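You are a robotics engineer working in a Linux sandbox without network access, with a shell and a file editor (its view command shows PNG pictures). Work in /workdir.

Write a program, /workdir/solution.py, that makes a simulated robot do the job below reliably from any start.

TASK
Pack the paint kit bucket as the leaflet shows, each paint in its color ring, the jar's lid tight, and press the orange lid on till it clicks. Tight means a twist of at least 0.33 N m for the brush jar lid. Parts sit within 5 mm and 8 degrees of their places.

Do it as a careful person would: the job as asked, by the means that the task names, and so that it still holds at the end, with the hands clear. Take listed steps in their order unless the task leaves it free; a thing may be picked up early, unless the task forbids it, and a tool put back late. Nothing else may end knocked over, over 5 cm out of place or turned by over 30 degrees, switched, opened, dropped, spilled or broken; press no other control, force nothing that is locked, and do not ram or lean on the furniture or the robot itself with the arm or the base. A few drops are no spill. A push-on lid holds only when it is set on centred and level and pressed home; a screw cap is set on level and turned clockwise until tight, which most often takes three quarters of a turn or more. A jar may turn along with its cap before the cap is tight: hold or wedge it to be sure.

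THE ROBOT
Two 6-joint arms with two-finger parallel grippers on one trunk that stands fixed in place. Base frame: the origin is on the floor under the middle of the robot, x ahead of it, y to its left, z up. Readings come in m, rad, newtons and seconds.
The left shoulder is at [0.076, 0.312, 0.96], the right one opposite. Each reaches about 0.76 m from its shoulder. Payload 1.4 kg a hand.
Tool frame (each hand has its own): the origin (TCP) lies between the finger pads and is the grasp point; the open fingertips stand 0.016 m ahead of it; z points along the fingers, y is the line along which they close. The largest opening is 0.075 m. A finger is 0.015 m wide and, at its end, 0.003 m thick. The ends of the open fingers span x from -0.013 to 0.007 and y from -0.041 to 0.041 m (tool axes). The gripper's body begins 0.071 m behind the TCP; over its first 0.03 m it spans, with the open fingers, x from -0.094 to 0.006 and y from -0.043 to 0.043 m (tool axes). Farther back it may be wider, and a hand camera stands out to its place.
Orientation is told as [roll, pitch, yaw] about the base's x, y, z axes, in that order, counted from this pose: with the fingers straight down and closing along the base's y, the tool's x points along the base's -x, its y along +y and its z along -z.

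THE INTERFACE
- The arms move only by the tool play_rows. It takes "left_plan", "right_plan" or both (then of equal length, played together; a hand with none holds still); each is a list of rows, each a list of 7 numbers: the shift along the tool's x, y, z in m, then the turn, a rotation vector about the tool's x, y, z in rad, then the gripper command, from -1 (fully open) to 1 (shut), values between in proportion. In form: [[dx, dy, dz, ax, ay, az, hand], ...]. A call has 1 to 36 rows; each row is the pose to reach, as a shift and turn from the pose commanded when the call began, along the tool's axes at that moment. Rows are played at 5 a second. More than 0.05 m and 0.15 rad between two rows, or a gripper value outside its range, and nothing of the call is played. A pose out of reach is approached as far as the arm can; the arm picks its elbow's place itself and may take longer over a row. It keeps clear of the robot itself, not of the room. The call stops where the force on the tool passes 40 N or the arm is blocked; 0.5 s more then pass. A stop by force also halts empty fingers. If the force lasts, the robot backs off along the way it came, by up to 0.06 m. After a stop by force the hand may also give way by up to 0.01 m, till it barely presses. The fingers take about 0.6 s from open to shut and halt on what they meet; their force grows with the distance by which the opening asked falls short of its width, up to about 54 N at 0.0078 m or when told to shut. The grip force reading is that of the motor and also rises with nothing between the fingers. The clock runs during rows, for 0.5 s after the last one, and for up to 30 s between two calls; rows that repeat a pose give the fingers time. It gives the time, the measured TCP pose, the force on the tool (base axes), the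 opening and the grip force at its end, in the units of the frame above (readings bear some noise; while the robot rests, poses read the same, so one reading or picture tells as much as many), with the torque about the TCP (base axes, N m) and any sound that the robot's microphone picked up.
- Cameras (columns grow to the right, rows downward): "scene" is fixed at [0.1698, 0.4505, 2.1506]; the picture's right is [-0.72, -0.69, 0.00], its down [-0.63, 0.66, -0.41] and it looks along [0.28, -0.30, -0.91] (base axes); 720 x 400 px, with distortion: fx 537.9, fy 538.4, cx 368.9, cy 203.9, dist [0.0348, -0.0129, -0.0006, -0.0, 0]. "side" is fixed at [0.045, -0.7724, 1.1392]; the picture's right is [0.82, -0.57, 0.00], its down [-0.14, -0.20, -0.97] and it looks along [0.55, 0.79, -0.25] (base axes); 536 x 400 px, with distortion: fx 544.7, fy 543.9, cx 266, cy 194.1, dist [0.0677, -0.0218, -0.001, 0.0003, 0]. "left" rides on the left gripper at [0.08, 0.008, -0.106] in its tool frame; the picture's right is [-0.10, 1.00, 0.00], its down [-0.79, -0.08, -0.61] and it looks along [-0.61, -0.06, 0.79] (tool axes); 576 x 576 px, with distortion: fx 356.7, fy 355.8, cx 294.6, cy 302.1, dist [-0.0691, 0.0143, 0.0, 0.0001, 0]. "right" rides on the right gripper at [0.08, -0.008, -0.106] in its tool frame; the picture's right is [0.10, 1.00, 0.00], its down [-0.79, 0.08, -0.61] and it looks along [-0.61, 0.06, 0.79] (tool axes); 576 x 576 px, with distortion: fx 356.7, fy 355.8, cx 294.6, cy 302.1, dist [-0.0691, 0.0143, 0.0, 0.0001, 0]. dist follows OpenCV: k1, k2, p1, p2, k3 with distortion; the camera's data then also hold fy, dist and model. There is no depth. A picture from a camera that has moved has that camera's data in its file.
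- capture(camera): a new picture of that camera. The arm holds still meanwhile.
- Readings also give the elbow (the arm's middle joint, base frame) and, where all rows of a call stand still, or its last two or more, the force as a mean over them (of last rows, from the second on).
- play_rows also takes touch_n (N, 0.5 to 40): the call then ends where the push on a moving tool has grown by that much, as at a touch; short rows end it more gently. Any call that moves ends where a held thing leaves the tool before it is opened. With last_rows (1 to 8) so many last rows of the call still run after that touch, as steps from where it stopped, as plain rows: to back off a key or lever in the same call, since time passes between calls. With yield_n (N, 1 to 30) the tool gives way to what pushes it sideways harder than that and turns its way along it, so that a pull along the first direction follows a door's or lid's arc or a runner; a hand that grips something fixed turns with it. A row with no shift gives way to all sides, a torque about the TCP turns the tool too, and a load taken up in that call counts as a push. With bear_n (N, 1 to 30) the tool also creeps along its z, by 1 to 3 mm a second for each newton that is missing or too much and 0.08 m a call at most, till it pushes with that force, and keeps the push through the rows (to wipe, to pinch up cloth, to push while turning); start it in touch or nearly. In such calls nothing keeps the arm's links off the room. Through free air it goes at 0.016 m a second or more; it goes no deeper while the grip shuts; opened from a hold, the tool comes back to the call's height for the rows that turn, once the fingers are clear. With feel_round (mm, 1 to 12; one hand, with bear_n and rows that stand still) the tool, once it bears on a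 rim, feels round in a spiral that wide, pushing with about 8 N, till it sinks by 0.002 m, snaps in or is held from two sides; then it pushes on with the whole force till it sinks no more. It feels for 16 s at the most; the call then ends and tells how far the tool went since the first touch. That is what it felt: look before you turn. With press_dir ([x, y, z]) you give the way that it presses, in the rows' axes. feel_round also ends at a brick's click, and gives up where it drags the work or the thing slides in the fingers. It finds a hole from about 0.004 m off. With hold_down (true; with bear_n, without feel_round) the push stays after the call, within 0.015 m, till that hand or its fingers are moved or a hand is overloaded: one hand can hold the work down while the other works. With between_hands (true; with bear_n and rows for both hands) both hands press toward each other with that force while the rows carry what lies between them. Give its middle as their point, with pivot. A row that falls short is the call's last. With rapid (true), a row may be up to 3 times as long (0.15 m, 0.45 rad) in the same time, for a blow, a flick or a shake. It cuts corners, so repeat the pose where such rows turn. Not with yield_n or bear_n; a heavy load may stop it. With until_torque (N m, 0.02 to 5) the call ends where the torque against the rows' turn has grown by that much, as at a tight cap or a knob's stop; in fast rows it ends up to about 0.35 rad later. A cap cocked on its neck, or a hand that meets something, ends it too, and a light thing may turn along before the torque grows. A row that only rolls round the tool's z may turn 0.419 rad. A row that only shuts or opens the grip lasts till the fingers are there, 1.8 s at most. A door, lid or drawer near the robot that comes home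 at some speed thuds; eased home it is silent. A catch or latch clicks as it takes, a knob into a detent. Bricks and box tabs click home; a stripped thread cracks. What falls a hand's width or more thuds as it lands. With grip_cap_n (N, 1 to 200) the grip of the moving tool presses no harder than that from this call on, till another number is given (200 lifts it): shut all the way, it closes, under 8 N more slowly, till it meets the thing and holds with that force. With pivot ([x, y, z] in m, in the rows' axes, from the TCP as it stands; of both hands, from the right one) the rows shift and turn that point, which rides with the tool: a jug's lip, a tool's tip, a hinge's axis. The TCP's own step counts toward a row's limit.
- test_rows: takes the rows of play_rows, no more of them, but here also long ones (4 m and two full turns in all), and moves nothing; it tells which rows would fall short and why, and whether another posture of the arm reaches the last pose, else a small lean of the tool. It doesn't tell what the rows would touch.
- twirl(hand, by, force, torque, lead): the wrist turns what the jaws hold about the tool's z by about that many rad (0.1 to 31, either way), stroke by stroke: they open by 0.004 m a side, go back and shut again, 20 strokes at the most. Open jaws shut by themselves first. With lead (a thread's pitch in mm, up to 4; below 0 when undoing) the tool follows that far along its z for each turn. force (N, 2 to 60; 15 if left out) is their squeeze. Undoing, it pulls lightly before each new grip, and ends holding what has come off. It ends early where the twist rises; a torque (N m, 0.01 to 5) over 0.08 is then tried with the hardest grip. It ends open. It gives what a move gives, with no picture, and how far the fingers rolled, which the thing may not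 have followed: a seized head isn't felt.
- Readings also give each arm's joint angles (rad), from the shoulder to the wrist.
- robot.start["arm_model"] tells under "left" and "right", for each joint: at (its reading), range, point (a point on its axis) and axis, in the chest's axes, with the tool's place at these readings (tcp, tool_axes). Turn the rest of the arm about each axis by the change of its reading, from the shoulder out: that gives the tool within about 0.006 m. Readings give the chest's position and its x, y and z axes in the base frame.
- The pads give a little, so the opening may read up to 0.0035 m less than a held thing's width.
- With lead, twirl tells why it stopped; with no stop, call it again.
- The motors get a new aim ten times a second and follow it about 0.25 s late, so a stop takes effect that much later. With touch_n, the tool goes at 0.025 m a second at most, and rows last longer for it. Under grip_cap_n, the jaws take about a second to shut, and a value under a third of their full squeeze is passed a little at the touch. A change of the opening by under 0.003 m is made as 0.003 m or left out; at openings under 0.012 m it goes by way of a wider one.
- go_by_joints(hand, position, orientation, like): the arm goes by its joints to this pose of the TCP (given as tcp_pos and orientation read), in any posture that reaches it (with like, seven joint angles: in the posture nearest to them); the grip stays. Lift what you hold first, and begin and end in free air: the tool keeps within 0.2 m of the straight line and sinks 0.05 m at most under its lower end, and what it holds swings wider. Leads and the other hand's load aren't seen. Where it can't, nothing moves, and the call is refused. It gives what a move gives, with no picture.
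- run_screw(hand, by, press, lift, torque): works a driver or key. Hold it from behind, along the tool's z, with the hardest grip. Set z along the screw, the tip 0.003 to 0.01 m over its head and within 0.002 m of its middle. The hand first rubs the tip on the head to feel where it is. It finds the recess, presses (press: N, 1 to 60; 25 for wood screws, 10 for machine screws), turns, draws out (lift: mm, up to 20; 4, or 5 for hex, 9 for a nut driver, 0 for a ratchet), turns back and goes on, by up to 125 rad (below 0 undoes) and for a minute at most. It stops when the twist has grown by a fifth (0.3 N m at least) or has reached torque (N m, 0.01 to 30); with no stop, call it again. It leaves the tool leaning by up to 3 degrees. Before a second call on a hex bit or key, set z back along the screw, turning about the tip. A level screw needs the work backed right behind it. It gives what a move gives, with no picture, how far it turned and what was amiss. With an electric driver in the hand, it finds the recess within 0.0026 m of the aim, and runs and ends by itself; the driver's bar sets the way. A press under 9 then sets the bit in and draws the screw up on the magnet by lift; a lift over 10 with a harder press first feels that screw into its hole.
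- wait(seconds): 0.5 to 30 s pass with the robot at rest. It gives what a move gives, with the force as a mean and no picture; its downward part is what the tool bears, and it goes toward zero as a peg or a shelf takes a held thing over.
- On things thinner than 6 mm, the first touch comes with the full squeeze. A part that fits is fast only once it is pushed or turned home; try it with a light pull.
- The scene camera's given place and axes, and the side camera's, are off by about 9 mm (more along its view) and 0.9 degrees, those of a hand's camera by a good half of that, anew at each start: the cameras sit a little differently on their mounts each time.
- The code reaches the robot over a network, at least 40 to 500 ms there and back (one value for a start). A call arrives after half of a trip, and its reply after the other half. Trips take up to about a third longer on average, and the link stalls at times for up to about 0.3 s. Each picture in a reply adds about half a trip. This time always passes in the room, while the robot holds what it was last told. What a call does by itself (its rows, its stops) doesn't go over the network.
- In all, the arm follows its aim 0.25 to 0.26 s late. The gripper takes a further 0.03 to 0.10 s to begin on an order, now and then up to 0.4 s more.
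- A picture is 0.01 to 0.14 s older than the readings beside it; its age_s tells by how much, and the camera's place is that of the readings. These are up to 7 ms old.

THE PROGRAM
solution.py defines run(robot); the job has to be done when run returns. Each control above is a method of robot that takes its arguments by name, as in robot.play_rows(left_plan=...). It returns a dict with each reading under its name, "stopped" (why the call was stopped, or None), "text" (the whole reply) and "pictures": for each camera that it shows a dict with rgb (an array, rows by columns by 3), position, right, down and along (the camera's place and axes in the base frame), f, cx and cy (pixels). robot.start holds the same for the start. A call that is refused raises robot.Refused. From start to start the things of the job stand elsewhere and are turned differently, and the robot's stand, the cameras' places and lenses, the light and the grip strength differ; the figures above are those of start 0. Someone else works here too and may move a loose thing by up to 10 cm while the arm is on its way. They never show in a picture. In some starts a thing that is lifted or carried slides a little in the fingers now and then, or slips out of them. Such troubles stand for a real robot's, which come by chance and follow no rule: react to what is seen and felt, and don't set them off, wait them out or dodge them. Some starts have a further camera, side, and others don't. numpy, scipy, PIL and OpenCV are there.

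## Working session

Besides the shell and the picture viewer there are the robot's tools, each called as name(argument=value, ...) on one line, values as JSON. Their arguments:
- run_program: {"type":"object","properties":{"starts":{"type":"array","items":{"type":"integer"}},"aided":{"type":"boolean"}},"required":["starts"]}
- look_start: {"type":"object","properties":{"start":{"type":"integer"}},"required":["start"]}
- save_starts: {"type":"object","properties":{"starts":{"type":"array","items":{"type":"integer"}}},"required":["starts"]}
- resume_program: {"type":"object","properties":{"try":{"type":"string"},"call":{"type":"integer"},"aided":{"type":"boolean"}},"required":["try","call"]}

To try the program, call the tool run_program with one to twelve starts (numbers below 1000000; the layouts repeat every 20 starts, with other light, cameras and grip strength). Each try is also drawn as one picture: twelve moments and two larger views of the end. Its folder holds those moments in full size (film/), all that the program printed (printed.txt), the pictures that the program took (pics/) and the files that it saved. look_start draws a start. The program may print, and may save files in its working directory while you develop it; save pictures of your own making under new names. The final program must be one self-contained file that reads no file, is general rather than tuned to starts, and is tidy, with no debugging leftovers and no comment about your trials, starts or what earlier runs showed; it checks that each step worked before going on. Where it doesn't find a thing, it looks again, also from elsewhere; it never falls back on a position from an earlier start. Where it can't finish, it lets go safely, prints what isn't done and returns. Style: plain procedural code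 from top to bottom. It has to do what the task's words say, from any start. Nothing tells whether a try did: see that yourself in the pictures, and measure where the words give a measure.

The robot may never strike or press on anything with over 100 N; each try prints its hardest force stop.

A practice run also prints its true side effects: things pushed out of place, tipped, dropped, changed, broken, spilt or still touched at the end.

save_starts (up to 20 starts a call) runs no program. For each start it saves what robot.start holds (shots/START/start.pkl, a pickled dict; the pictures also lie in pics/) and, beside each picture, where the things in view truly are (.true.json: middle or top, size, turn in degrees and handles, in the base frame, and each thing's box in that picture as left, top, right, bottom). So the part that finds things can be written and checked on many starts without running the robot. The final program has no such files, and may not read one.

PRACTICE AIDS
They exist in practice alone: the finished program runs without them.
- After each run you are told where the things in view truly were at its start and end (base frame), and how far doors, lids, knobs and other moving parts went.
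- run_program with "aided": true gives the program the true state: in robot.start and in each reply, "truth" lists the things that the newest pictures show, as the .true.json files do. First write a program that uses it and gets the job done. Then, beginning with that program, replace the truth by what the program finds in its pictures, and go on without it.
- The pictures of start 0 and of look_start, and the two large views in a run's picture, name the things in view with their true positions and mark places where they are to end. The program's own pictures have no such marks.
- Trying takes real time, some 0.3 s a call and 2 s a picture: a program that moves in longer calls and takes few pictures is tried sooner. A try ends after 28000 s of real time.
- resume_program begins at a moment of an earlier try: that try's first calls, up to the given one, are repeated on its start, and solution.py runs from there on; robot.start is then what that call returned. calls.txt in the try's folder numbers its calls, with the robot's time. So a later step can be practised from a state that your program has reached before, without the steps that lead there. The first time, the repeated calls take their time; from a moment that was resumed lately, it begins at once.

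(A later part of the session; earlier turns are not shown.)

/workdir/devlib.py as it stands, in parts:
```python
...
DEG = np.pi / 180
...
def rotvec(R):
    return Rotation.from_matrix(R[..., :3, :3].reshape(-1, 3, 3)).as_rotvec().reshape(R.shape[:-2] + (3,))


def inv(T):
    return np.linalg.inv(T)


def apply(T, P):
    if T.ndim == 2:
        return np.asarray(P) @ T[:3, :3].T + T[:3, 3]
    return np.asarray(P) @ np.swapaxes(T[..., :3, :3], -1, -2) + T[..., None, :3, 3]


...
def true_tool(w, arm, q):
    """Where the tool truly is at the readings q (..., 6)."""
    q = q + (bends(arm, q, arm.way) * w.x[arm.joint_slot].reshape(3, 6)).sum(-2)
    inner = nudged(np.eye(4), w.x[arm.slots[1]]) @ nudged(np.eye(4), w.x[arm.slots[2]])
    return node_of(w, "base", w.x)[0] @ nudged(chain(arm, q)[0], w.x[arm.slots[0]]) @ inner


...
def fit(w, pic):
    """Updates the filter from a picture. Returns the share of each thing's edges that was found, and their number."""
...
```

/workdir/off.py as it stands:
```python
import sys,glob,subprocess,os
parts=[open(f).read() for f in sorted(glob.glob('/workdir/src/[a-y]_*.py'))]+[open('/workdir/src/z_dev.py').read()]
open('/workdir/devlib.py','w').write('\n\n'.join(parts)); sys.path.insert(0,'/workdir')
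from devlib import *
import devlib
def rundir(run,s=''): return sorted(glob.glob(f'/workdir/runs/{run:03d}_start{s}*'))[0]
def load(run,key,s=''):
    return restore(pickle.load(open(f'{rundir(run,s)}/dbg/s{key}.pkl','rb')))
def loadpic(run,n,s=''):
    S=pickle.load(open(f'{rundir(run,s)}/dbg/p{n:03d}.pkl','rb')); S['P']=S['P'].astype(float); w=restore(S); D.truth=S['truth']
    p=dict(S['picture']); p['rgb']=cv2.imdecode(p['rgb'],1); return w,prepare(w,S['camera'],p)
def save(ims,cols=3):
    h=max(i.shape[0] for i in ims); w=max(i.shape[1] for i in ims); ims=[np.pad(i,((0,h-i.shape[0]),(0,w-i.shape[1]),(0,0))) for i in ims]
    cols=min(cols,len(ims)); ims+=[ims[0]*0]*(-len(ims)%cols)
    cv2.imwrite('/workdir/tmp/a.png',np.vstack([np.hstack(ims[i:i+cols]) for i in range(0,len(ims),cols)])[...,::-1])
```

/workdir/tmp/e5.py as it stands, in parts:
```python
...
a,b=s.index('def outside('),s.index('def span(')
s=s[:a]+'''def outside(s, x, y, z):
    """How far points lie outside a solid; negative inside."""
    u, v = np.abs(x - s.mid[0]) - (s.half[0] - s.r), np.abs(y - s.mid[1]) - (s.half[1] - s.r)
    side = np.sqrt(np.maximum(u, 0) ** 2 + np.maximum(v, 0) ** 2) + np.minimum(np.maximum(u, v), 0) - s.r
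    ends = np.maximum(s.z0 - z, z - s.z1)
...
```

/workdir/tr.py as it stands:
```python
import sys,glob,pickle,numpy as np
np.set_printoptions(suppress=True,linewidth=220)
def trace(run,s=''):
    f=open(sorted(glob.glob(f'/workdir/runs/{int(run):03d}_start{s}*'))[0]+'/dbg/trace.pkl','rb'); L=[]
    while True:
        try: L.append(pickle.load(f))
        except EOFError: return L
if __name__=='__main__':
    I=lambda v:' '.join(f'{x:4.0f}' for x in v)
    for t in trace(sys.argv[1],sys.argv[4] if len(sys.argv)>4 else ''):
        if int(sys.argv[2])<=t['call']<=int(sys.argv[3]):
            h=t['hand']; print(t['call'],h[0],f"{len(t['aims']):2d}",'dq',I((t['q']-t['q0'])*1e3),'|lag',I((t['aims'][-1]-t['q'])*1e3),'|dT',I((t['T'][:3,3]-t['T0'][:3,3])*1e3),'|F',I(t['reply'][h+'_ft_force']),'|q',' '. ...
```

```bash
cd /workdir; cat > tmp/x.py <<'E'
from off import *
for n in range(178,192):
    S=pickle.load(open(f'{rundir(46,"24")}/dbg/p{n:03d}.pkl','rb'))
    tr=S['truth']; L=tr['things'] if isinstance(tr,dict) else tr
    print(n,S['camera'],S['calls'],[(e['name'],np.round(np.array(e['centre'])*1e3),e.get('turn')) for e in L if e['name'] in('brush tray','paint kit lid')])
E
./r tmp/x.py; python tr.py 46 734 765 24; python m.py 46 s=start24 181 182 183 185 186 187 188 191 c=4 k=0.7
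```

```text
178 right 725 [('brush tray', array([453., -27., 864.]), None), ('paint kit lid', array([665., 285., 768.]), None)]
179 right 728 [('brush tray', array([453., -27., 864.]), None), ('paint kit lid', array([665., 285., 768.]), None)]
180 right 730 [('brush tray', array([453., -27., 864.]), None), ('paint kit lid', array([665., 285., 768.]), None)]
181 right 734 [('brush tray', array([453., -27., 864.]), None), ('paint kit lid', array([665., 285., 768.]), None)]
182 left 737 [('brush tray', array([453., -27., 864.]), None), ('paint kit lid', array([665., 285., 768.]), None)]
183 left 743 [('brush tray', array([453., -27., 864.]), None), ('paint kit lid', array([481., 278., 768.]), None)]
184 left 747 [('brush tray', array([453., -27., 864.]), None), ('paint kit lid', array([481., 278., 768.]), None)]
185 left 750 [('brush tray', array([453., -27., 864.]), None), ('paint kit lid', array([481., 278., 768.]), None)]
186 left 758 [('brush tray', array([ 426., -233.,  864.]), None), ('paint kit lid', array([448., -17., 903.]), None)]
187 right 759 [('brush tray', array([ 426., -233.,  864.]), None), ('paint kit lid', array([448., -17., 903.]), None)]
188 right 765 [('brush tray', array([ 426., -236.,  864.]), None), ('paint kit lid', array([270., 479., 953.]), None)]
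189 right 767 [('brush tray', array([ 426., -236.,  864.]), None), ('paint kit lid', array([271., 479., 953.]), None)]
190 right 769 [('brush tray', array([ 426., -236.,  864.]), None), ('paint kit lid', array([271., 480., 954.]), None)]
191 scene 771 [('brush tray', array([ 426., -236.,  864.]), None), ('paint kit lid', array([271., 480., 954.]), None)]
735 r 16 dq -1235 -303  120  496 -189 -724 |lag    3  -22   14    9   -7   -2 |dT -178 -400   76 |F    3   -2    1 |q -0.71 0.21 1.50 1.43 1.60 -0.24
736 l 17 dq  723 1006 -905 -789  -23  180 |lag    4   24  -16  -25    2   13 |dT  422 -212 -171 |F   -7    0   -0 |q 0.03 1.23 0.60 0.65 1.53 -0.02
738 l  9 dq  -22  -12  107 -103   32    6 |lag   -3    1  -13   -0   -7   14 |dT   -1   16  -22 |F    5   -1    0 |q 0.01 1.22 0.70 0.55 1.57 -0.01
739 l 10 dq   10    6  -64   54   -5   -2 |lag   -6   -6   20  -28  -12   17 |dT    3   -4   15 |F    3   -1   -0 |q 0.02 1.22 0.64 0.60 1.56 -0.01
740 l  6 dq   -1   35   96 -135   -2    5 |lag   -1   23   16  -21   -3    4 |dT   -1    0  -42 |F    0   -0    2 |q 0.02 1.26 0.74 0.47 1.56 -0.01
741 l 21 dq   39 -700 1362 -658   28   39 |lag   11  -26   17  -22   11   15 |dT -194   -7   -1 |F    3    0   -1 |q 0.05 0.56 2.10 -0.19 1.59 0.03
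742 l  7 dq   -1 -122  -67  176   -2   -0 |lag    4  -20  -20   19    1    4 |dT    8   -1   52 |F   -0   -0   -2 |q 0.05 0.43 2.03 -0.01 1.58 0.03
744 l  2 dq    2  -34  -30   67    3    1 |lag    2  -24  -11    9   -2    2 |dT    1    0   17 |F   -1    0   -3 |q 0.05 0.40 2.00 0.05 1.59 0.03
745 l 15 dq -162  301 -598 1042 -567 -1697 |lag   -7   22  -17   22  -24  -36 |dT  -26   18   -3 |F   -4   -2   -0 |q -0.11 0.70 1.40 1.10 1.02 -1.67
746 l  4 dq   -4   32   32  -44  -21  -51 |lag   -4   17   13  -12  -12  -12 |dT   -1   -2  -20 |F    0    0    1 |q -0.11 0.73 1.44 1.05 1.00 -1.72
748 l  8 dq    1    8   47  -68   15   24 |lag   -4    4   11  -10  -15  -11 |dT   -2    2  -15 |F    2   -1    1 |q -0.11 0.74 1.48 0.98 1.01 -1.69
749 l  6 dq    1   70   28  -84   -3   -0 |lag    2   20   19  -27   -3    1 |dT   -2   -1  -35 |F   -0    0    3 |q -0.11 0.81 1.51 0.90 1.01 -1.70
751 l  8 dq    8    1   -4   -2    1    8 |lag    9   -1   23  -32   10   10 |dT    1   -1    0 |F    3    1    3 |q -0.10 0.81 1.51 0.90 1.01 -1.69
752 l  2 dq   -2   -2    3   -3   -0    3 |lag    2    2   -3    3    0   -3 |dT   -0    0   -0 |F    0    1    2 |q -0.10 0.81 1.51 0.90 1.01 -1.68
753 l  3 dq   -0   -0   -0   -0   -0   -2 |lag    2    2   -3    3    0   -1 |dT    0    0    0 |F   -0    0    0 |q -0.10 0.81 1.51 0.89 1.01 -1.69
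754 l  8 dq   -6 -222 -328  514   -2  -11 |lag   -2  -29  -12    7  -17   -5 |dT   -3   -1  169 |F    2    0   -2 |q -0.11 0.59 1.18 1.41 1.01 -1.70
755 l 13 dq  686  192 -369 -125  127  734 |lag   16   24  -32  -38  -33   24 |dT  -26 -296   12 |F   -5    5   -3 |q 0.58 0.78 0.81 1.28 1.14 -0.96
756 l  5 dq    3   -8  111 -103  -33   10 |lag   17  -24    1  -65  -63   21 |dT   -2   -7  -24 |F    4    0    0 |q 0.58 0.77 0.92 1.18 1.10 -0.95
757 r 16 dq 1177 -506  444 -679 -221  -22 |lag   13  -16   15  -14   -9   -8 |dT   68  355   44 |F    2    1    3 |q 0.47 -0.30 1.96 0.75 1.37 -0.26
760 l  5 dq   -9 -118 -107   72  -59   -1 |lag   -4    7  -28   49   38   -1 |dT   -6   -8   87 |F    5   -2    2 |q 0.57 0.65 0.82 1.25 1.04 -0.95
761 l 28 dq -1226 -475  750  156  488  742 |lag  -16  -43  -97  111   86   29 |dT -172  484  -30 |F    3    2    1 |q -0.66 0.18 1.57 1.41 1.53 -0.21
762 l  5 dq  -18   43  -35    3   18   22 |lag  -14  -10 -129  108   87   22 |dT    2   11   -3 |F   -2   -2   -2 |q -0.68 0.22 1.53 1.41 1.55 -0.19
763 r  9 dq  150  787 -763  505  218  242 |lag   10   24  -32   18   16   11 |dT   54   65  -62 |F   -4   -4   -2 |q 0.62 0.48 1.20 1.25 1.59 -0.02
764 r  3 dq   -1   -2   -1    2    1    1 |lag   10   27  -31   16   15    9 |dT   -0   -0    1 |F   -0   -0    0 |q 0.62 0.48 1.20 1.25 1.59 -0.02
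```

View /workdir/tmp/a.png

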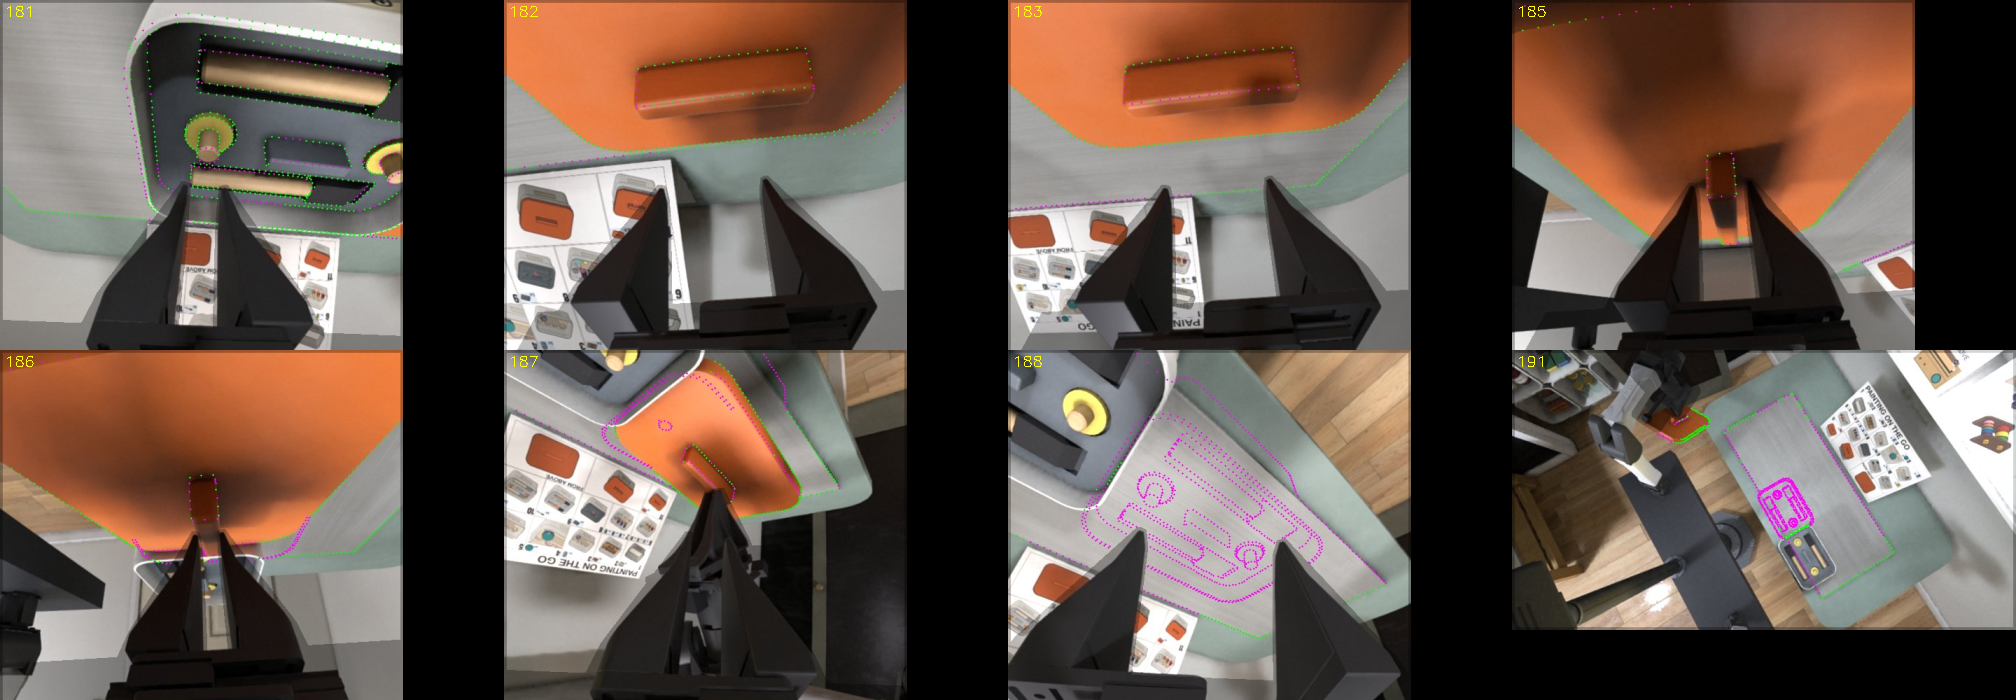

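```bash
cd /workdir; cat > tmp/x.py <<'E'
from off import *
from tr import trace
for n in (185,186,187):
    w,pic=loadpic(46,n,'24'); a=w.arms['left']; L=w.things['lid']
    print(n,'tool',a.T[:3,3]*1e3,'lean',np.arccos(-a.T[2,2])/DEG,'lid',L.T[:3,3]*1e3,rotvec(L.T)/DEG,'in hand',(inv(L.T)@a.T)[:3,3]*1e3)
    fit(w,pic)
    print('   after','tool',a.T[:3,3]*1e3,'lid',L.T[:3,3]*1e3,rotvec(L.T)/DEG,'in hand',(inv(L.T)@a.T)[:3,3]*1e3, 'low',apply(L.T,L.skin)[:,2].min()*1e3)
w,pic=loadpic(46,186,'24'); a=w.arms['left']; L=w.things['lid']; H=inv(a.T)@L.T
for t in trace(46,'24'):
    if t['call'] in (754,755,756):
        print(t['call'],t['reply']['text'][:300].replace('\n',' | '))
        for q in t['aims']:
            T=true_tool(w,a,q); print('  ',T[:3,3]*1e3,rotvec(T@H)/DEG,apply(T@H,L.skin)[:,2].min()*1e3)
        T=true_tool(w,a,t['q']); print('  end',T[:3,3]*1e3,rotvec(T@H)/DEG,apply(T@H,L.skin)[:,2].min()*1e3)
E
./r tmp/x.py
```

```text
185 tool [481.4 301.9  33. ] lean 30.05034598392131 lid [483.4 283.1  -0.5] [0.  0.1 1. ] in hand [-1.8 18.8 33.5]
   after tool [481.6 303.4  32.8] lid [483.3 282.8  -0.5] [0.  0.1 0.9] in hand [-1.4 20.6 33.3] low -0.6922056427579693
186 tool [450.9  -1.7 190.7] lean 28.87004354066029 lid [450.1 -20.  156.6] [ 1.3  1.1 -0.6] in hand [ 0.  19.1 33.7]
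   after tool [451.1  -1.4 190.2] lid [450.2 -19.5 156. ] [ 1.6  1.2 -0.4] in hand [ 0.  19.1 33.7] low 151.58724151791478
187 tool [451.1  -1.3 189.9] lean 28.522868100702215 lid [449.7 -11.4 132.8] [13.6  1.4 -0.1] in hand [ 0.1 23.3 53.1]
   after tool [452.7   2.7 190.4] lid [451.2  -7.2 133.3] [13.8  1.6 -0.2] in hand [ 0.  23.3 53.1] low 104.86354715587082
754 time_s: 1648.9 | left_tcp_pos: [0.4785, 0.2946, 0.9514] | left_orientation: [0.035, -0.56, -1.586] | left_ft_force: [2.4, 0.0, -2.4] | left_torque: [0.05, 0.0, 0.03] | left_opening: 0.0129 | left_finger_force: 56.8 | left_joint angles: [-0.11, 0.59, 0.0, 1.182, 1.408, 1.011, -1.696] | left_elbow: [0.2261, 0.318, 1.
   [488.  300.8  60.2] [ 0.4 -0.8  1. ] 24.638444581449193
   [487.1 300.7  86.7] [ 0.4 -0.8  1. ] 51.164864983193226
   [486.2 300.7 113.3] [ 0.4 -0.8  1. ] 77.68510624491019
   [485.3 300.6 139.8] [ 0.4 -0.8  1. ] 104.19059364255031
   [484.2 300.5 166.3] [ 0.4 -0.8  1. ] 130.67774715502188
   [483.4 300.4 192.7] [ 0.4 -0.8  1. ] 157.1518767390175
   [482.  301.3 207.5] [-0.4 -2.5  0.8] 169.76069107060698
   [480.9 301.3 217.4] [-0.4 -4.   0.8] 177.45120175117364
  end [479.2 303.2 201.8] [ 0.3 -1.8  0.9] 164.97477957540252
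755 time_s: 1652.4 | left_tcp_pos: [0.4516, 0.0018, 0.9636] | left_orientation: [-0.019, -0.503, -1.592] | left_ft_force: [-4.6, 4.7, -2.8] | left_torque: [0.05, 0.0, -0.18] | left_opening: 0.0129 | left_finger_force: 56.9 | left_joint angles: [0.576, 0.782, 0.0, 0.812, 1.283, 1.138, -0.963] | left_elbow: [0.2329, 0.18
   [490.6 283.2 205.6] [ 1.1 -2.2  0.9] 166.79747650442278
   [496.3 257.  206.2] [ 1.4 -2.   0.7] 166.9217991820755
   [500.1 230.4 206.8] [ 1.7 -1.8  0.5] 167.1686764326221
   [502.2 203.8 207.4] [ 1.9 -1.7  0.3] 167.61481912467633
   [502.6 177.  208.1] [ 1.9 -1.6  0.2] 168.2700541565674
   [501.3 150.1 208.9] [ 1.9 -1.5  0.1] 169.13989757038914
   [498.3 123.6 209.6] [ 1.8 -1.5 -0.1] 170.21162283147314
   [493.8  97.2 210.4] [ 1.6 -1.4 -0.2] 171.50075589063644
   [487.7  71.1 211.2] [ 1.4 -1.3 -0.3] 173.00618630891546
   [480.1  45.6 212.1] [ 1.1 -1.1 -0.4] 174.70985959198003
   [471.   20.4 212.9] [ 0.7 -0.9 -0.5] 176.63169797763845
   [460.5  -4.2 213.8] [ 0.2 -0.7 -0.6] 178.70709403735066
   [456.2 -13.3 214.2] [ 0.  -0.6 -0.6] 179.51031297660498
  end [453.3   5.6 213.7] [ 3.  -0.1 -0.3] 173.12181906608117
756 time_s: 1654.3 | left_tcp_pos: [0.4494, -0.0053, 0.9407] | left_orientation: [-0.044, -0.53, -1.583] | left_ft_force: [4.3, 0.4, 0.1] | left_mean force: [4.97, 0.37, 0.72] | left_torque: [0.27, 0.0, -0.11] | left_opening: 0.0129 | left_finger_force: 57.4 | left_joint angles: [0.578, 0.773, 0.0, 0.923, 1.18, 1.105, 
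   [449.6 -16.1 223.9] [-2.2 -0.6 -1.2] 186.08088494762626
   [450.5 -22.1 213.3] [-3.5 -0.6 -1.6] 173.27213686793314
   [450.7 -24.9 208.1] [-4.2 -0.5 -1.8] 167.02196639008122
   [450.7 -24.9 208.1] [-4.2 -0.5 -1.8] 167.02196639008122
   [450.7 -24.9 208.1] [-4.2 -0.5 -1.8] 167.02196639008122
  end [451.   -1.3 190.6] [ 1.4  1.1 -0.6] 152.4231842221268
```

```bash
cd /workdir; ./sm 46 25 | head -8;  ./lg 46 25 | awk '/STEP 4 /,/STEP 5 /' | cut -c1-200; ./sm 46 28 | tail -8; ./lg 46 28 | awk '/STEP 16 /,/END/' | cut -c1-200 | head -70
```

```text
#### /workdir/runs/046_start25

0 brush 1 [11] R8/89 ->(460 -433) v 
1 brush 2 [32] R21/91 ->(419 -231) v 
2 cap [67] R30/75 ->(592 -424) v 
3 dauber 1 [91] R22/2 ->(421 139) v 
4 dauber 2 [115] R0/-77 {play_rows {} stopped in row 2 (right hand): the force on the tool passed its limit at 40} ->(417 -388) v 
13 bucket [137] L37/-0 TAKE-FAIL[146] hunt bucket L37/-1 ->(455 -30) v 
[115] == STEP 4 clea dauber 2 real 516
[115] take dauber 2 at [523.1 -144.1 -0. ] right merit 5.6 lean 0 bearing -77
[119] look 30 r all 0.88 | dauber 2 0.81/79 err [9.8 -4.8 -4.7] tilt 0.0/0
[123] look 31 r all 0.79 | dauber 2 0.61/72 err [9.8 -4.9 -4.6] tilt 0.0/0
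[125] ! play_rows {} stopped in row 2 (right hand): the force on the tool passed its limit at 40 N (the readings are from after the stop); the commanded pose is now the measured one
[125] shut 7.8
[125] take -> True
[125] set dauber 2 w 7.8 on None [417.8 -388.9 0. ]
[129] look 32 r all 0.79 low:dauber 20.1/44 | dauber 2 0.14/44 err [8.4 -3.3 -2. ] tilt 0.3/3
[132] look 33 r all 0.73 low:dauber 20.2/45 | dauber 2 0.16/45 err [7.8 -4.1 -2.6] tilt 1.0/3
[133] lower True from [-1.1 0.9 -3.4] to [0.6 0.7 1.7] q2 1.64 drop 0 Fz 0.4->5.4
[137] look 34 r all 0.82 | dauber 2 0.83/78 err [7.8 -3.5 -4.2] tilt 0.0/0
[137] set_down -> True
[137] == STEP 5 clea jar real 555
2 cap [69] R30/72 ->(586 -419) v 
3 dauber 1 [93] R0/-85 ->(413 -382) v 
4 dauber 2 [115] R8/5 ->(412 -334) v 
13 bucket [135] R30/-1 ->(455 -30) v 
14 caddy [160] R30/90 v 
15 jar [189] L37/21 v 
16 cap [220] R0/-120 {play_rows {} stopped in row 6 (right hand): the force on the tool passed its limit at 40} v screw_on ->(421 147) SET-FAIL[336] ->(475 134) SET-FAIL[336] ->(518 182) SET-FAIL[336] hunt bucket hunt cap END real 1038 
RuntimeError: the cap was not found
[220] == STEP 16 pack cap real 716
[220] take cap at [587.7 -421.1 0. ] right merit 4.3 lean 0 bearing -120
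[224] look 54 r all 0.83 | cap 0.94/48 err [3.4 0.1 -3.2] tilt 0.0/0
[226] ! play_rows {} stopped in row 6 (right hand): the force on the tool passed its limit at 40 N (the readings are from after the stop); the commanded pose is now the measured one
[229] look 55 r all 0.80 | cap 0.71/49 err [1.8 0.2 -3.2] tilt 0.0/0
[232] look 56 r all 0.91 | cap 0.89/57 err [2.3 0.3 -3.1] tilt 0.0/0
[236] look 57 r all 0.92 | cap 0.88/56 err [2.5 0.3 -3.1] tilt 0.0/0
[240] shut 43.8
[240] take -> True
[240] set cap w 43.8 on jar [427.6 -92. 74.2]
[245] look 58 r all 0.77 | cap 0.62/40 err [0.3 -1.1 -0.6] rel tilt 2.3/3
[246] look 59 l all 0.79 | cap 1.00/13 err [0.2 -1.4 0. ] rel tilt 2.3/3
[250] look 60 r all 0.77 | cap 0.50/40 err [-0.1 -0.9 -0.1] rel tilt 0.3/0
[251] look 61 l all 0.79 | cap 0.93/14 err [0.9 -0.9 -0.2] rel tilt 0.3/0
[254] look 62 r all 0.68 | cap 0.68/34 err [-0.8 -2.1 1. ] rel tilt 2.2/2
[254] lower True from [0.1 -0.3 1.9] to [-0.2 -1. 2. ] q2 1.15 drop 0 Fz 1.5->4.0
[258] look 63 r all 0.77 | cap 0.64/47 err [-0.3 -1.1 0.1] rel tilt 0.9/0
[258] set_down -> True
[263] look 64 r all 0.77 | cap 0.55/40 err [-0.2 -1.1 0.1] rel tilt 0.8/0
[266] look 65 r all 0.71 | cap 0.59/49 err [-0. -1.1 0. ] rel tilt 0.8/0
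[271] shut 43.5
[276] look 66 r all 0.74 | cap 0.61/49 err [2. -1.9 -0.8] rel tilt 0.7/1
[280] shut 43.8
[285] look 67 r all 0.70 | cap 0.55/47 err [1.3 -2.2 0. ] rel tilt 1.3/1
[289] shut 44.2
[294] look 68 r all 0.71 | cap 0.57/40 err [1.5 -2.4 0. ] rel tilt 1.8/2
[298] shut 44.2
[298] screw_on -> True
[302] look 69 l all 0.89 | cap 0.98/19 err [0.4 0.3 -0.9] rel tilt 35.9/36
[305] twist 0.03 left 0.01 F [2.2 1.7 1.1] [-2.9 1.9 0.8] yaw -19
[306] shut 40.3
[307] twist 0.13 left -0.07 F [2. 1.7 0. ] [-1.6 1.3 1.4] yaw -27
[308] twist 0.08 left -0.06 F [3.1 2.1 -0.8] [-1.8 0.6 1.3] yaw -35
[309] twist 0.06 left -0.06 F [4.4 2.6 0.6] [-3.1 -0.6 1.2] yaw -43
[310] twist 0.10 left -0.10 F [2.7 1.8 -0.4] [-1.3 0.7 2.3] yaw -51
[311] twist 0.07 left -0.05 F [3.4 2.6 -0.1] [-1.1 1.3 1.7] yaw -59
[312] twist 0.09 left -0.07 F [3.8 1.5 0.3] [-1.1 1.1 2.6] yaw -67
[313] twist 0.09 left -0.05 F [4.1 2.3 0.2] [-1.5 1.4 2.3] yaw -75
[314] twist 0.09 left -0.06 F [3.4 2. -0.4] [-0.5 0.7 1.4] yaw -83
[315] twist 0.07 left -0.07 F [4.3 2.4 -0.5] [-2.2 0.9 2.2] yaw -91
[316] twist 0.05 left -0.05 F [3.5 2. -0.2] [-2.4 1. 3. ] yaw -99
[320] look 70 r all 0.75 low:cap0.1/28 | cap 0.07/28 err [-1.6 1.9 -0.1] rel tilt 36.5/36
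[322] shut 0.0
[324] look 71 r all 0.77 low:blue0.4/16,jar0.0/18 | cap 0.96/29 err [-5.5 -5.1 -11.2] rel tilt 39.9/36
[327] shut 0.0
[329] look 72 r all 0.73 low:cap0.1/34,jar0.0/26 | cap 0.12/34 err [-5.8 -1.6 -9. ] rel tilt 39.6/38
[333] shut 0.0
[334] set jar w 40.0 on None [421.9 147.2 0. ]
[336] set_down -> False
[336] set jar w 40.0 on None [475.7 134.5 0. ]
[336] set_down -> False
[336] set jar w 40.0 on None [518.3 182. 0. ]
[336] set_down -> False
[347] look 73 l all 0.73 | cap 0.00/0 err [8.5 87.2 14.8] tilt 3.3/87
[349] hunt bucket
[352] look 74 r all 0.74 low:cap0.1/40,jar0.0/32 | cap 0.05/40 err [8.5 87.1 14.9] tilt 3.4/87
[353] look 75 r all 0.75 low:cap0.0/40,jar0.0/32 | cap 0.00/40 err [8.5 87.1 15. ] tilt 3.4/87
[353] hunt -> None
[353] hunt cap
[355] look 76 r all 0.77 low:cap0.0/32,jar0.0/33 | cap 0.00/32 err [8.5 87.1 15.1] tilt 3.4/87
[355] locate -> []
[357] look 77 r all 0.94 | cap 0.00/0 err [8.5 87. 15.1] tilt 3.4/87
[357] locate -> []
[359] look 78 r all 0.77 low:cap0.0/50,jar0.1/32 | cap 0.00/50 err [8.5 87.1 15. ] tilt 3.4/87
[359] locate -> []
[363] look 79 l all 0.79 | cap 0.00/0 err [8.9 87.4 14.7] tilt 3.4/87
[363] locate -> []
[365] look 80 l all 0.77 low:cap0.1/48,jar0.0/48 | cap 0.08/48 err [8.9 87.4 14.6] tilt 3.4/87
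[365] locate -> []
[367] look 81 s all 0.72 low:caddy0.3/274,cap0.1/26,jar0.1/18 | cap 0.12/26 err [8.8 87.4 14.5] tilt 3.4/87
```

```bash
cd /workdir; python tr.py 46 116 128 25; python tr.py 46 220 240 28; python tr.py 46 298 336 28;  python m.py 46 s=start28 54 55 69 70 71 72 73 74 c=4 k=0.8
```

```text
116 r  6 dq   -3 -152  -65  103   -1    1 |lag    5    6   -6   24    5    3 |dT    2    3   96 |F   -2   -3   -1 |q 0.91 1.09 0.46 1.16 1.69 0.35
117 r 18 dq -656 -213  402  243 -123 1217 |lag   -9  -27    9   15  -19   19 |dT   99 -279   -4 |F    6    1   -0 |q 0.25 0.88 0.87 1.41 1.57 1.57
118 r  8 dq   -1   83  135 -195   -9   13 |lag   -6   25    4  -10   -4    1 |dT    5    3  -71 |F    1    0    2 |q 0.25 0.96 1.00 1.21 1.56 1.58
120 r  7 dq   -3   15   -1  -30   -3   -2 |lag    5   15   26  -23   11    8 |dT    6    1   -7 |F    1   -1    1 |q 0.25 0.97 1.00 1.18 1.55 1.58
121 r  8 dq    3    6   45  -31    3   -2 |lag    6    7    3   -5   11    7 |dT   -6   -0  -14 |F   -0    0    0 |q 0.25 0.98 1.04 1.15 1.56 1.58
122 r  5 dq   -2   54   25  -75   -2   -0 |lag    1   21   12  -14    1   -5 |dT    1    1  -32 |F   -1    1    1 |q 0.25 1.03 1.07 1.07 1.55 1.58
124 r  1 dq   -1   -3    4   -3    0    0 |lag    1    3   -4    3   -0   -0 |dT   -0    0   -0 |F    2   -0    0 |q 0.25 1.03 1.07 1.07 1.55 1.58
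125 r  3 dq    1   -5   -4    8   -3   -2 |lag   -0    8   -0   -5    3    2 |dT   -0    0    3 |F    2    0   -0 |q 0.25 1.03 1.07 1.08 1.55 1.58
126 r  7 dq   -6 -150 -199  285   -7   -8 |lag   -4  -34   35   -9  -10   -5 |dT    2    1  120 |F    5    2    1 |q 0.24 0.88 0.87 1.36 1.54 1.57
127 r 18 dq -444 -317  551 -145   37 -1766 |lag  -10  -29   18  -21    3  -30 |dT -117 -244   -2 |F    4    0   -0 |q -0.20 0.56 1.42 1.22 1.58 -0.20
128 r  9 dq   -5  102  169 -293   -8  -36 |lag   -5   14   14  -18  -12   -7 |dT    6   -4  -81 |F    1    0    2 |q -0.21 0.66 1.59 0.93 1.57 -0.23
221 l  3 dq   -0   20 -205  153    1   -0 |lag    1   24  -22   39   -1    1 |dT    4   -4   45 |F   -5    3   -1 |q 0.69 0.98 0.65 1.21 0.98 -1.02
222 l 24 dq -1366 -750  860  266  603  850 |lag   -7  -18   13    9   11   14 |dT -165  577   77 |F    3    2    2 |q -0.67 0.23 1.51 1.48 1.59 -0.17
223 r 17 dq  420  947 -823 -212  -14 2004 |lag    4   41  -54    7   -9   13 |dT  326   69 -180 |F   -6    2    1 |q -0.28 1.14 0.72 1.20 1.60 1.74
225 r 10 dq   -2  182 -316  190   16   10 |lag    9  -21   77  -42    6    7 |dT    2   -3  -13 |F    1   -1    1 |q -0.29 1.32 0.40 1.39 1.62 1.75
226 r  8 dq   -3   31   31    8  -12  -10 |lag   14  -31   64  -53   13   12 |dT  -13    6  -24 |F   -0   -1    0 |q -0.29 1.35 0.43 1.40 1.61 1.74
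227 r 12 dq    6  -18   34  -28    9    8 |lag    6  -31    5  -17   10    8 |dT    2    0   -1 |F    6   -2   -1 |q -0.28 1.33 0.47 1.37 1.62 1.75
228 r  6 dq   -2  -18  107 -110   -1   -2 |lag    1    5   15  -44   -2   -3 |dT    3   -1  -18 |F    4   -2    4 |q -0.28 1.32 0.57 1.26 1.61 1.75
230 r  9 dq    2    5   -8  -36    1  -11 |lag    8    4   -3  -22    9   12 |dT    9   -3   -1 |F    2   -2    1 |q -0.28 1.32 0.57 1.23 1.62 1.74
231 r  9 dq    1    5  -11   13   -2   11 |lag    7   -5   -1  -19   10    7 |dT   -1    1   -0 |F    4   -1    2 |q -0.28 1.33 0.55 1.24 1.61 1.75
233 r  9 dq   -0   -2   -5   -7    6   -3 |lag    7    2   -8   -7    7    8 |dT    2   -2    2 |F    4   -2    1 |q -0.28 1.32 0.55 1.23 1.62 1.74
234 r  9 dq    1   -3  -16   17   -5    1 |lag    6    3    4  -13    8    9 |dT    1    1    5 |F    2   -2    0 |q -0.28 1.32 0.53 1.25 1.61 1.75
235 r  8 dq   -2    7   16   -1   -5   -5 |lag    6   -7    4  -21   14   14 |dT   -5    2   -7 |F    2   -1    2 |q -0.28 1.33 0.55 1.25 1.61 1.74
237 r  9 dq    1   -3  -36   23   13   13 |lag    5    3   27  -43    9    6 |dT    4   -3   10 |F   -4    1    1 |q -0.28 1.33 0.51 1.27 1.62 1.75
238 r  8 dq   -2    2   40  -42  -10  -11 |lag    6   -2   14  -25   13    8 |dT   -0    1  -10 |F    1   -1    2 |q -0.28 1.33 0.55 1.23 1.61 1.74
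239 r  2 dq   -0   -1    1    0   -0   -0 |lag    0    1   -1   -0    0    0 |dT   -0    0    0 |F    3   -3    3 |q -0.28 1.33 0.55 1.23 1.61 1.74
240 r  3 dq   -0   -9    4    8   -6   -2 |lag    0   10   -5   -8    6    2 |dT   -1    1    3 |F    0   -0    1 |q -0.28 1.32 0.56 1.24 1.61 1.74
298 r  3 dq   -1   -2    0   -2   -1    0 |lag    4    0   12    2   -0   -0 |dT    0    0    0 |F   -3   -2    0 |q 0.60 0.93 1.02 1.27 1.66 -0.50
299 r 12 dq    6 -354   -3  148   17    7 |lag   11   -7   -8   34    7   12 |dT  -17  -12  147 |F    4    2    2 |q 0.61 0.58 1.02 1.42 1.68 -0.49
300 r 13 dq   -7 -232   96 -254 -186  524 |lag   -3    2  -24   20  -17   15 |dT   -9   57   71 |F    3    2    2 |q 0.60 0.35 1.12 1.17 1.50 0.03
301 l 25 dq 1056 -314 1128 -2315 -794 -471 |lag    8  -17   12    0    8  -13 |dT  112 -432    9 |F    2   -0    1 |q 0.38 -0.06 2.60 -0.86 0.79 -0.63
303 l 13 dq   72   57  -89   31   98    2 |lag   11   -6   11   34   30  -12 |dT   14  -24    6 |F    2   -0   -0 |q 0.46 -0.00 2.51 -0.83 0.89 -0.62
304 l  7 dq  121  177 -172    8  115   13 |lag    6   23  -30   27   25   10 |dT   20  -55  -10 |F   -2    2    0 |q 0.58 0.18 2.34 -0.82 1.01 -0.61
305 r  6 dq   -9   -0    4   -0  -16   77 |lag   -8    0  -26   34  -18   10 |dT   -2    2   -0 |F    2    2    1 |q 0.59 0.35 1.12 1.17 1.48 0.11
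306 l  3 dq   -0    0   -6    3    4    2 |lag    5   23  -24   24   18    7 |dT    1   -0    2 |F   -2    2    1 |q 0.58 0.18 2.33 -0.82 1.01 -0.61
307 r  8 dq  -20  -18   19   -6  -15  108 |lag   -8  -10  -29    9  -26   21 |dT   -1   -3    3 |F    2    2    0 |q 0.57 0.33 1.14 1.17 1.46 0.22
308 r  8 dq  -23  -16   19   -6  -21  117 |lag   -7  -17  -24    3  -33   23 |dT   -1   -2    3 |F    3    2   -1 |q 0.54 0.31 1.16 1.17 1.44 0.33
309 r  8 dq  -21  -24   39  -21  -22  124 |lag   -7  -14  -30    7  -38   18 |dT   -1   -1    1 |F    4    3    1 |q 0.52 0.29 1.20 1.15 1.42 0.46
310 r  8 dq  -23  -18   30  -14  -26  117 |lag   -5  -24  -19   -2  -38   23 |dT    0   -1    2 |F    3    2   -0 |q 0.50 0.27 1.23 1.13 1.39 0.57
311 r  8 dq  -20  -27   50  -27  -22  124 |lag   -3  -20  -21   -3  -40   23 |dT   -1   -1    1 |F    3    3   -0 |q 0.48 0.24 1.28 1.10 1.37 0.70
312 r  8 dq  -19  -29   54  -32  -24  124 |lag   -2  -21  -23   -2  -39   24 |dT   -0   -1    0 |F    4    2    0 |q 0.46 0.21 1.33 1.07 1.35 0.82
313 r  8 dq  -14  -33   57  -34  -14  130 |lag   -3  -19  -23   -3  -45   22 |dT   -1   -1    1 |F    4    2    0 |q 0.45 0.18 1.39 1.04 1.33 0.95
314 r  8 dq  -13  -35   62  -39  -15  133 |lag   -2  -19  -26   -2  -48   20 |dT   -1   -0    1 |F    3    2   -0 |q 0.44 0.15 1.45 1.00 1.32 1.08
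315 r  8 dq  -10  -35   58  -36  -11  137 |lag   -2  -21  -24   -6  -51   17 |dT   -0   -0    1 |F    4    2   -0 |q 0.43 0.11 1.51 0.96 1.31 1.22
316 r  8 dq   -6  -38   62  -40   -8  138 |lag   -3  -19  -25   -6  -54   17 |dT   -1   -0    1 |F    4    2   -0 |q 0.42 0.07 1.57 0.92 1.30 1.36
317 r  3 dq   -1    3    4   -2   -1   -1 |lag    1   -3   -4    2    1    1 |dT    0   -0   -2 |F    3    2    2 |q 0.42 0.08 1.57 0.92 1.30 1.36
318 r  3 dq    0    1    2  -15    0   -1 |lag    1   -4   -6   18    1    2 |dT    2    1    1 |F    3    1    1 |q 0.42 0.08 1.58 0.91 1.30 1.36
319 r 24 dq  182  209 -422  258  243 -1316 |lag    8   42  -53   48    6  -11 |dT    3   -4    1 |F   -3   -4   -3 |q 0.60 0.29 1.15 1.16 1.54 0.04
321 r  8 dq   37   21  -54   27   40   18 |lag    7   30  -23   23    7   -6 |dT   -2   10    6 |F    2    2    2 |q 0.64 0.31 1.10 1.19 1.58 0.06
322 r  3 dq    5    3   -5   -3   -3    1 |lag    3   28  -18   27   10   -7 |dT    0    3    1 |F    2    1    1 |q 0.64 0.31 1.10 1.19 1.58 0.06
323 r  3 dq    1   -1    1   -1    6    1 |lag    2   28  -19   27    3   -8 |dT    0   -0   -0 |F    0    1    1 |q 0.64 0.31 1.10 1.19 1.58 0.06
325 r  9 dq  -26  -25   34  -11  -28   -8 |lag    7   27  -17   20    3   -5 |dT   -1   -7   -1 |F    2   -0    2 |q 0.62 0.28 1.13 1.18 1.56 0.05
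326 r  8 dq    5   -4   39  -39   -2    8 |lag    7    7  -21   24    4   -9 |dT    1    4   -8 |F    3    2    2 |q 0.62 0.28 1.17 1.14 1.55 0.06
327 r  3 dq    9   -3    4   -2  -11   -6 |lag   -2   10  -25   26   15   -3 |dT   -3    4    0 |F    2    2    3 |q 0.63 0.28 1.17 1.13 1.54 0.05
328 r  3 dq   -1    1   -2    1    7   -2 |lag   -1    9  -23   25    8   -1 |dT    1   -1    0 |F    1    2    2 |q 0.63 0.28 1.17 1.14 1.55 0.05
330 r  8 dq  -30   10  -51   33  -21  -14 |lag    6   37  -20   23    3   -6 |dT    5   -7   10 |F    1   -1    2 |q 0.60 0.29 1.12 1.17 1.53 0.04
331 r  8 dq    5   16    6   -5   -7   -6 |lag    8   37  -25   27    5   -5 |dT    0    3   -8 |F    1    0    1 |q 0.60 0.30 1.13 1.16 1.52 0.03
332 r  8 dq   -0    7  -10    8   -3    4 |lag   10   30  -19   23    9   -8 |dT    0    1   -0 |F    2    0    1 |q 0.60 0.31 1.12 1.17 1.52 0.04
333 r  3 dq    0   -0    7   -5    2   -1 |lag   10   31  -27   27    7   -7 |dT    0   -0   -2 |F    2    0    3 |q 0.60 0.31 1.13 1.17 1.52 0.03
334 r  3 dq    1   -0    1   -1    3    1 |lag    8   31  -28   28    5   -8 |dT   -0    0   -0 |F    1   -0    1 |q 0.61 0.31 1.13 1.17 1.52 0.04
335 r 14 dq -1305 -291  256  289   72 -296 |lag    4    1  -33   53   35   -6 |dT -130 -432    6 |F    2   -1    2 |q -0.70 0.02 1.38 1.46 1.60 -0.26
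336 r  8 dq    6  184  128  -54    4   -4 |lag   12   22  -14   23   30   11 |dT    4   -4  -79 |F   -1   -1    1 |q -0.69 0.20 1.51 1.40 1.60 -0.26
```

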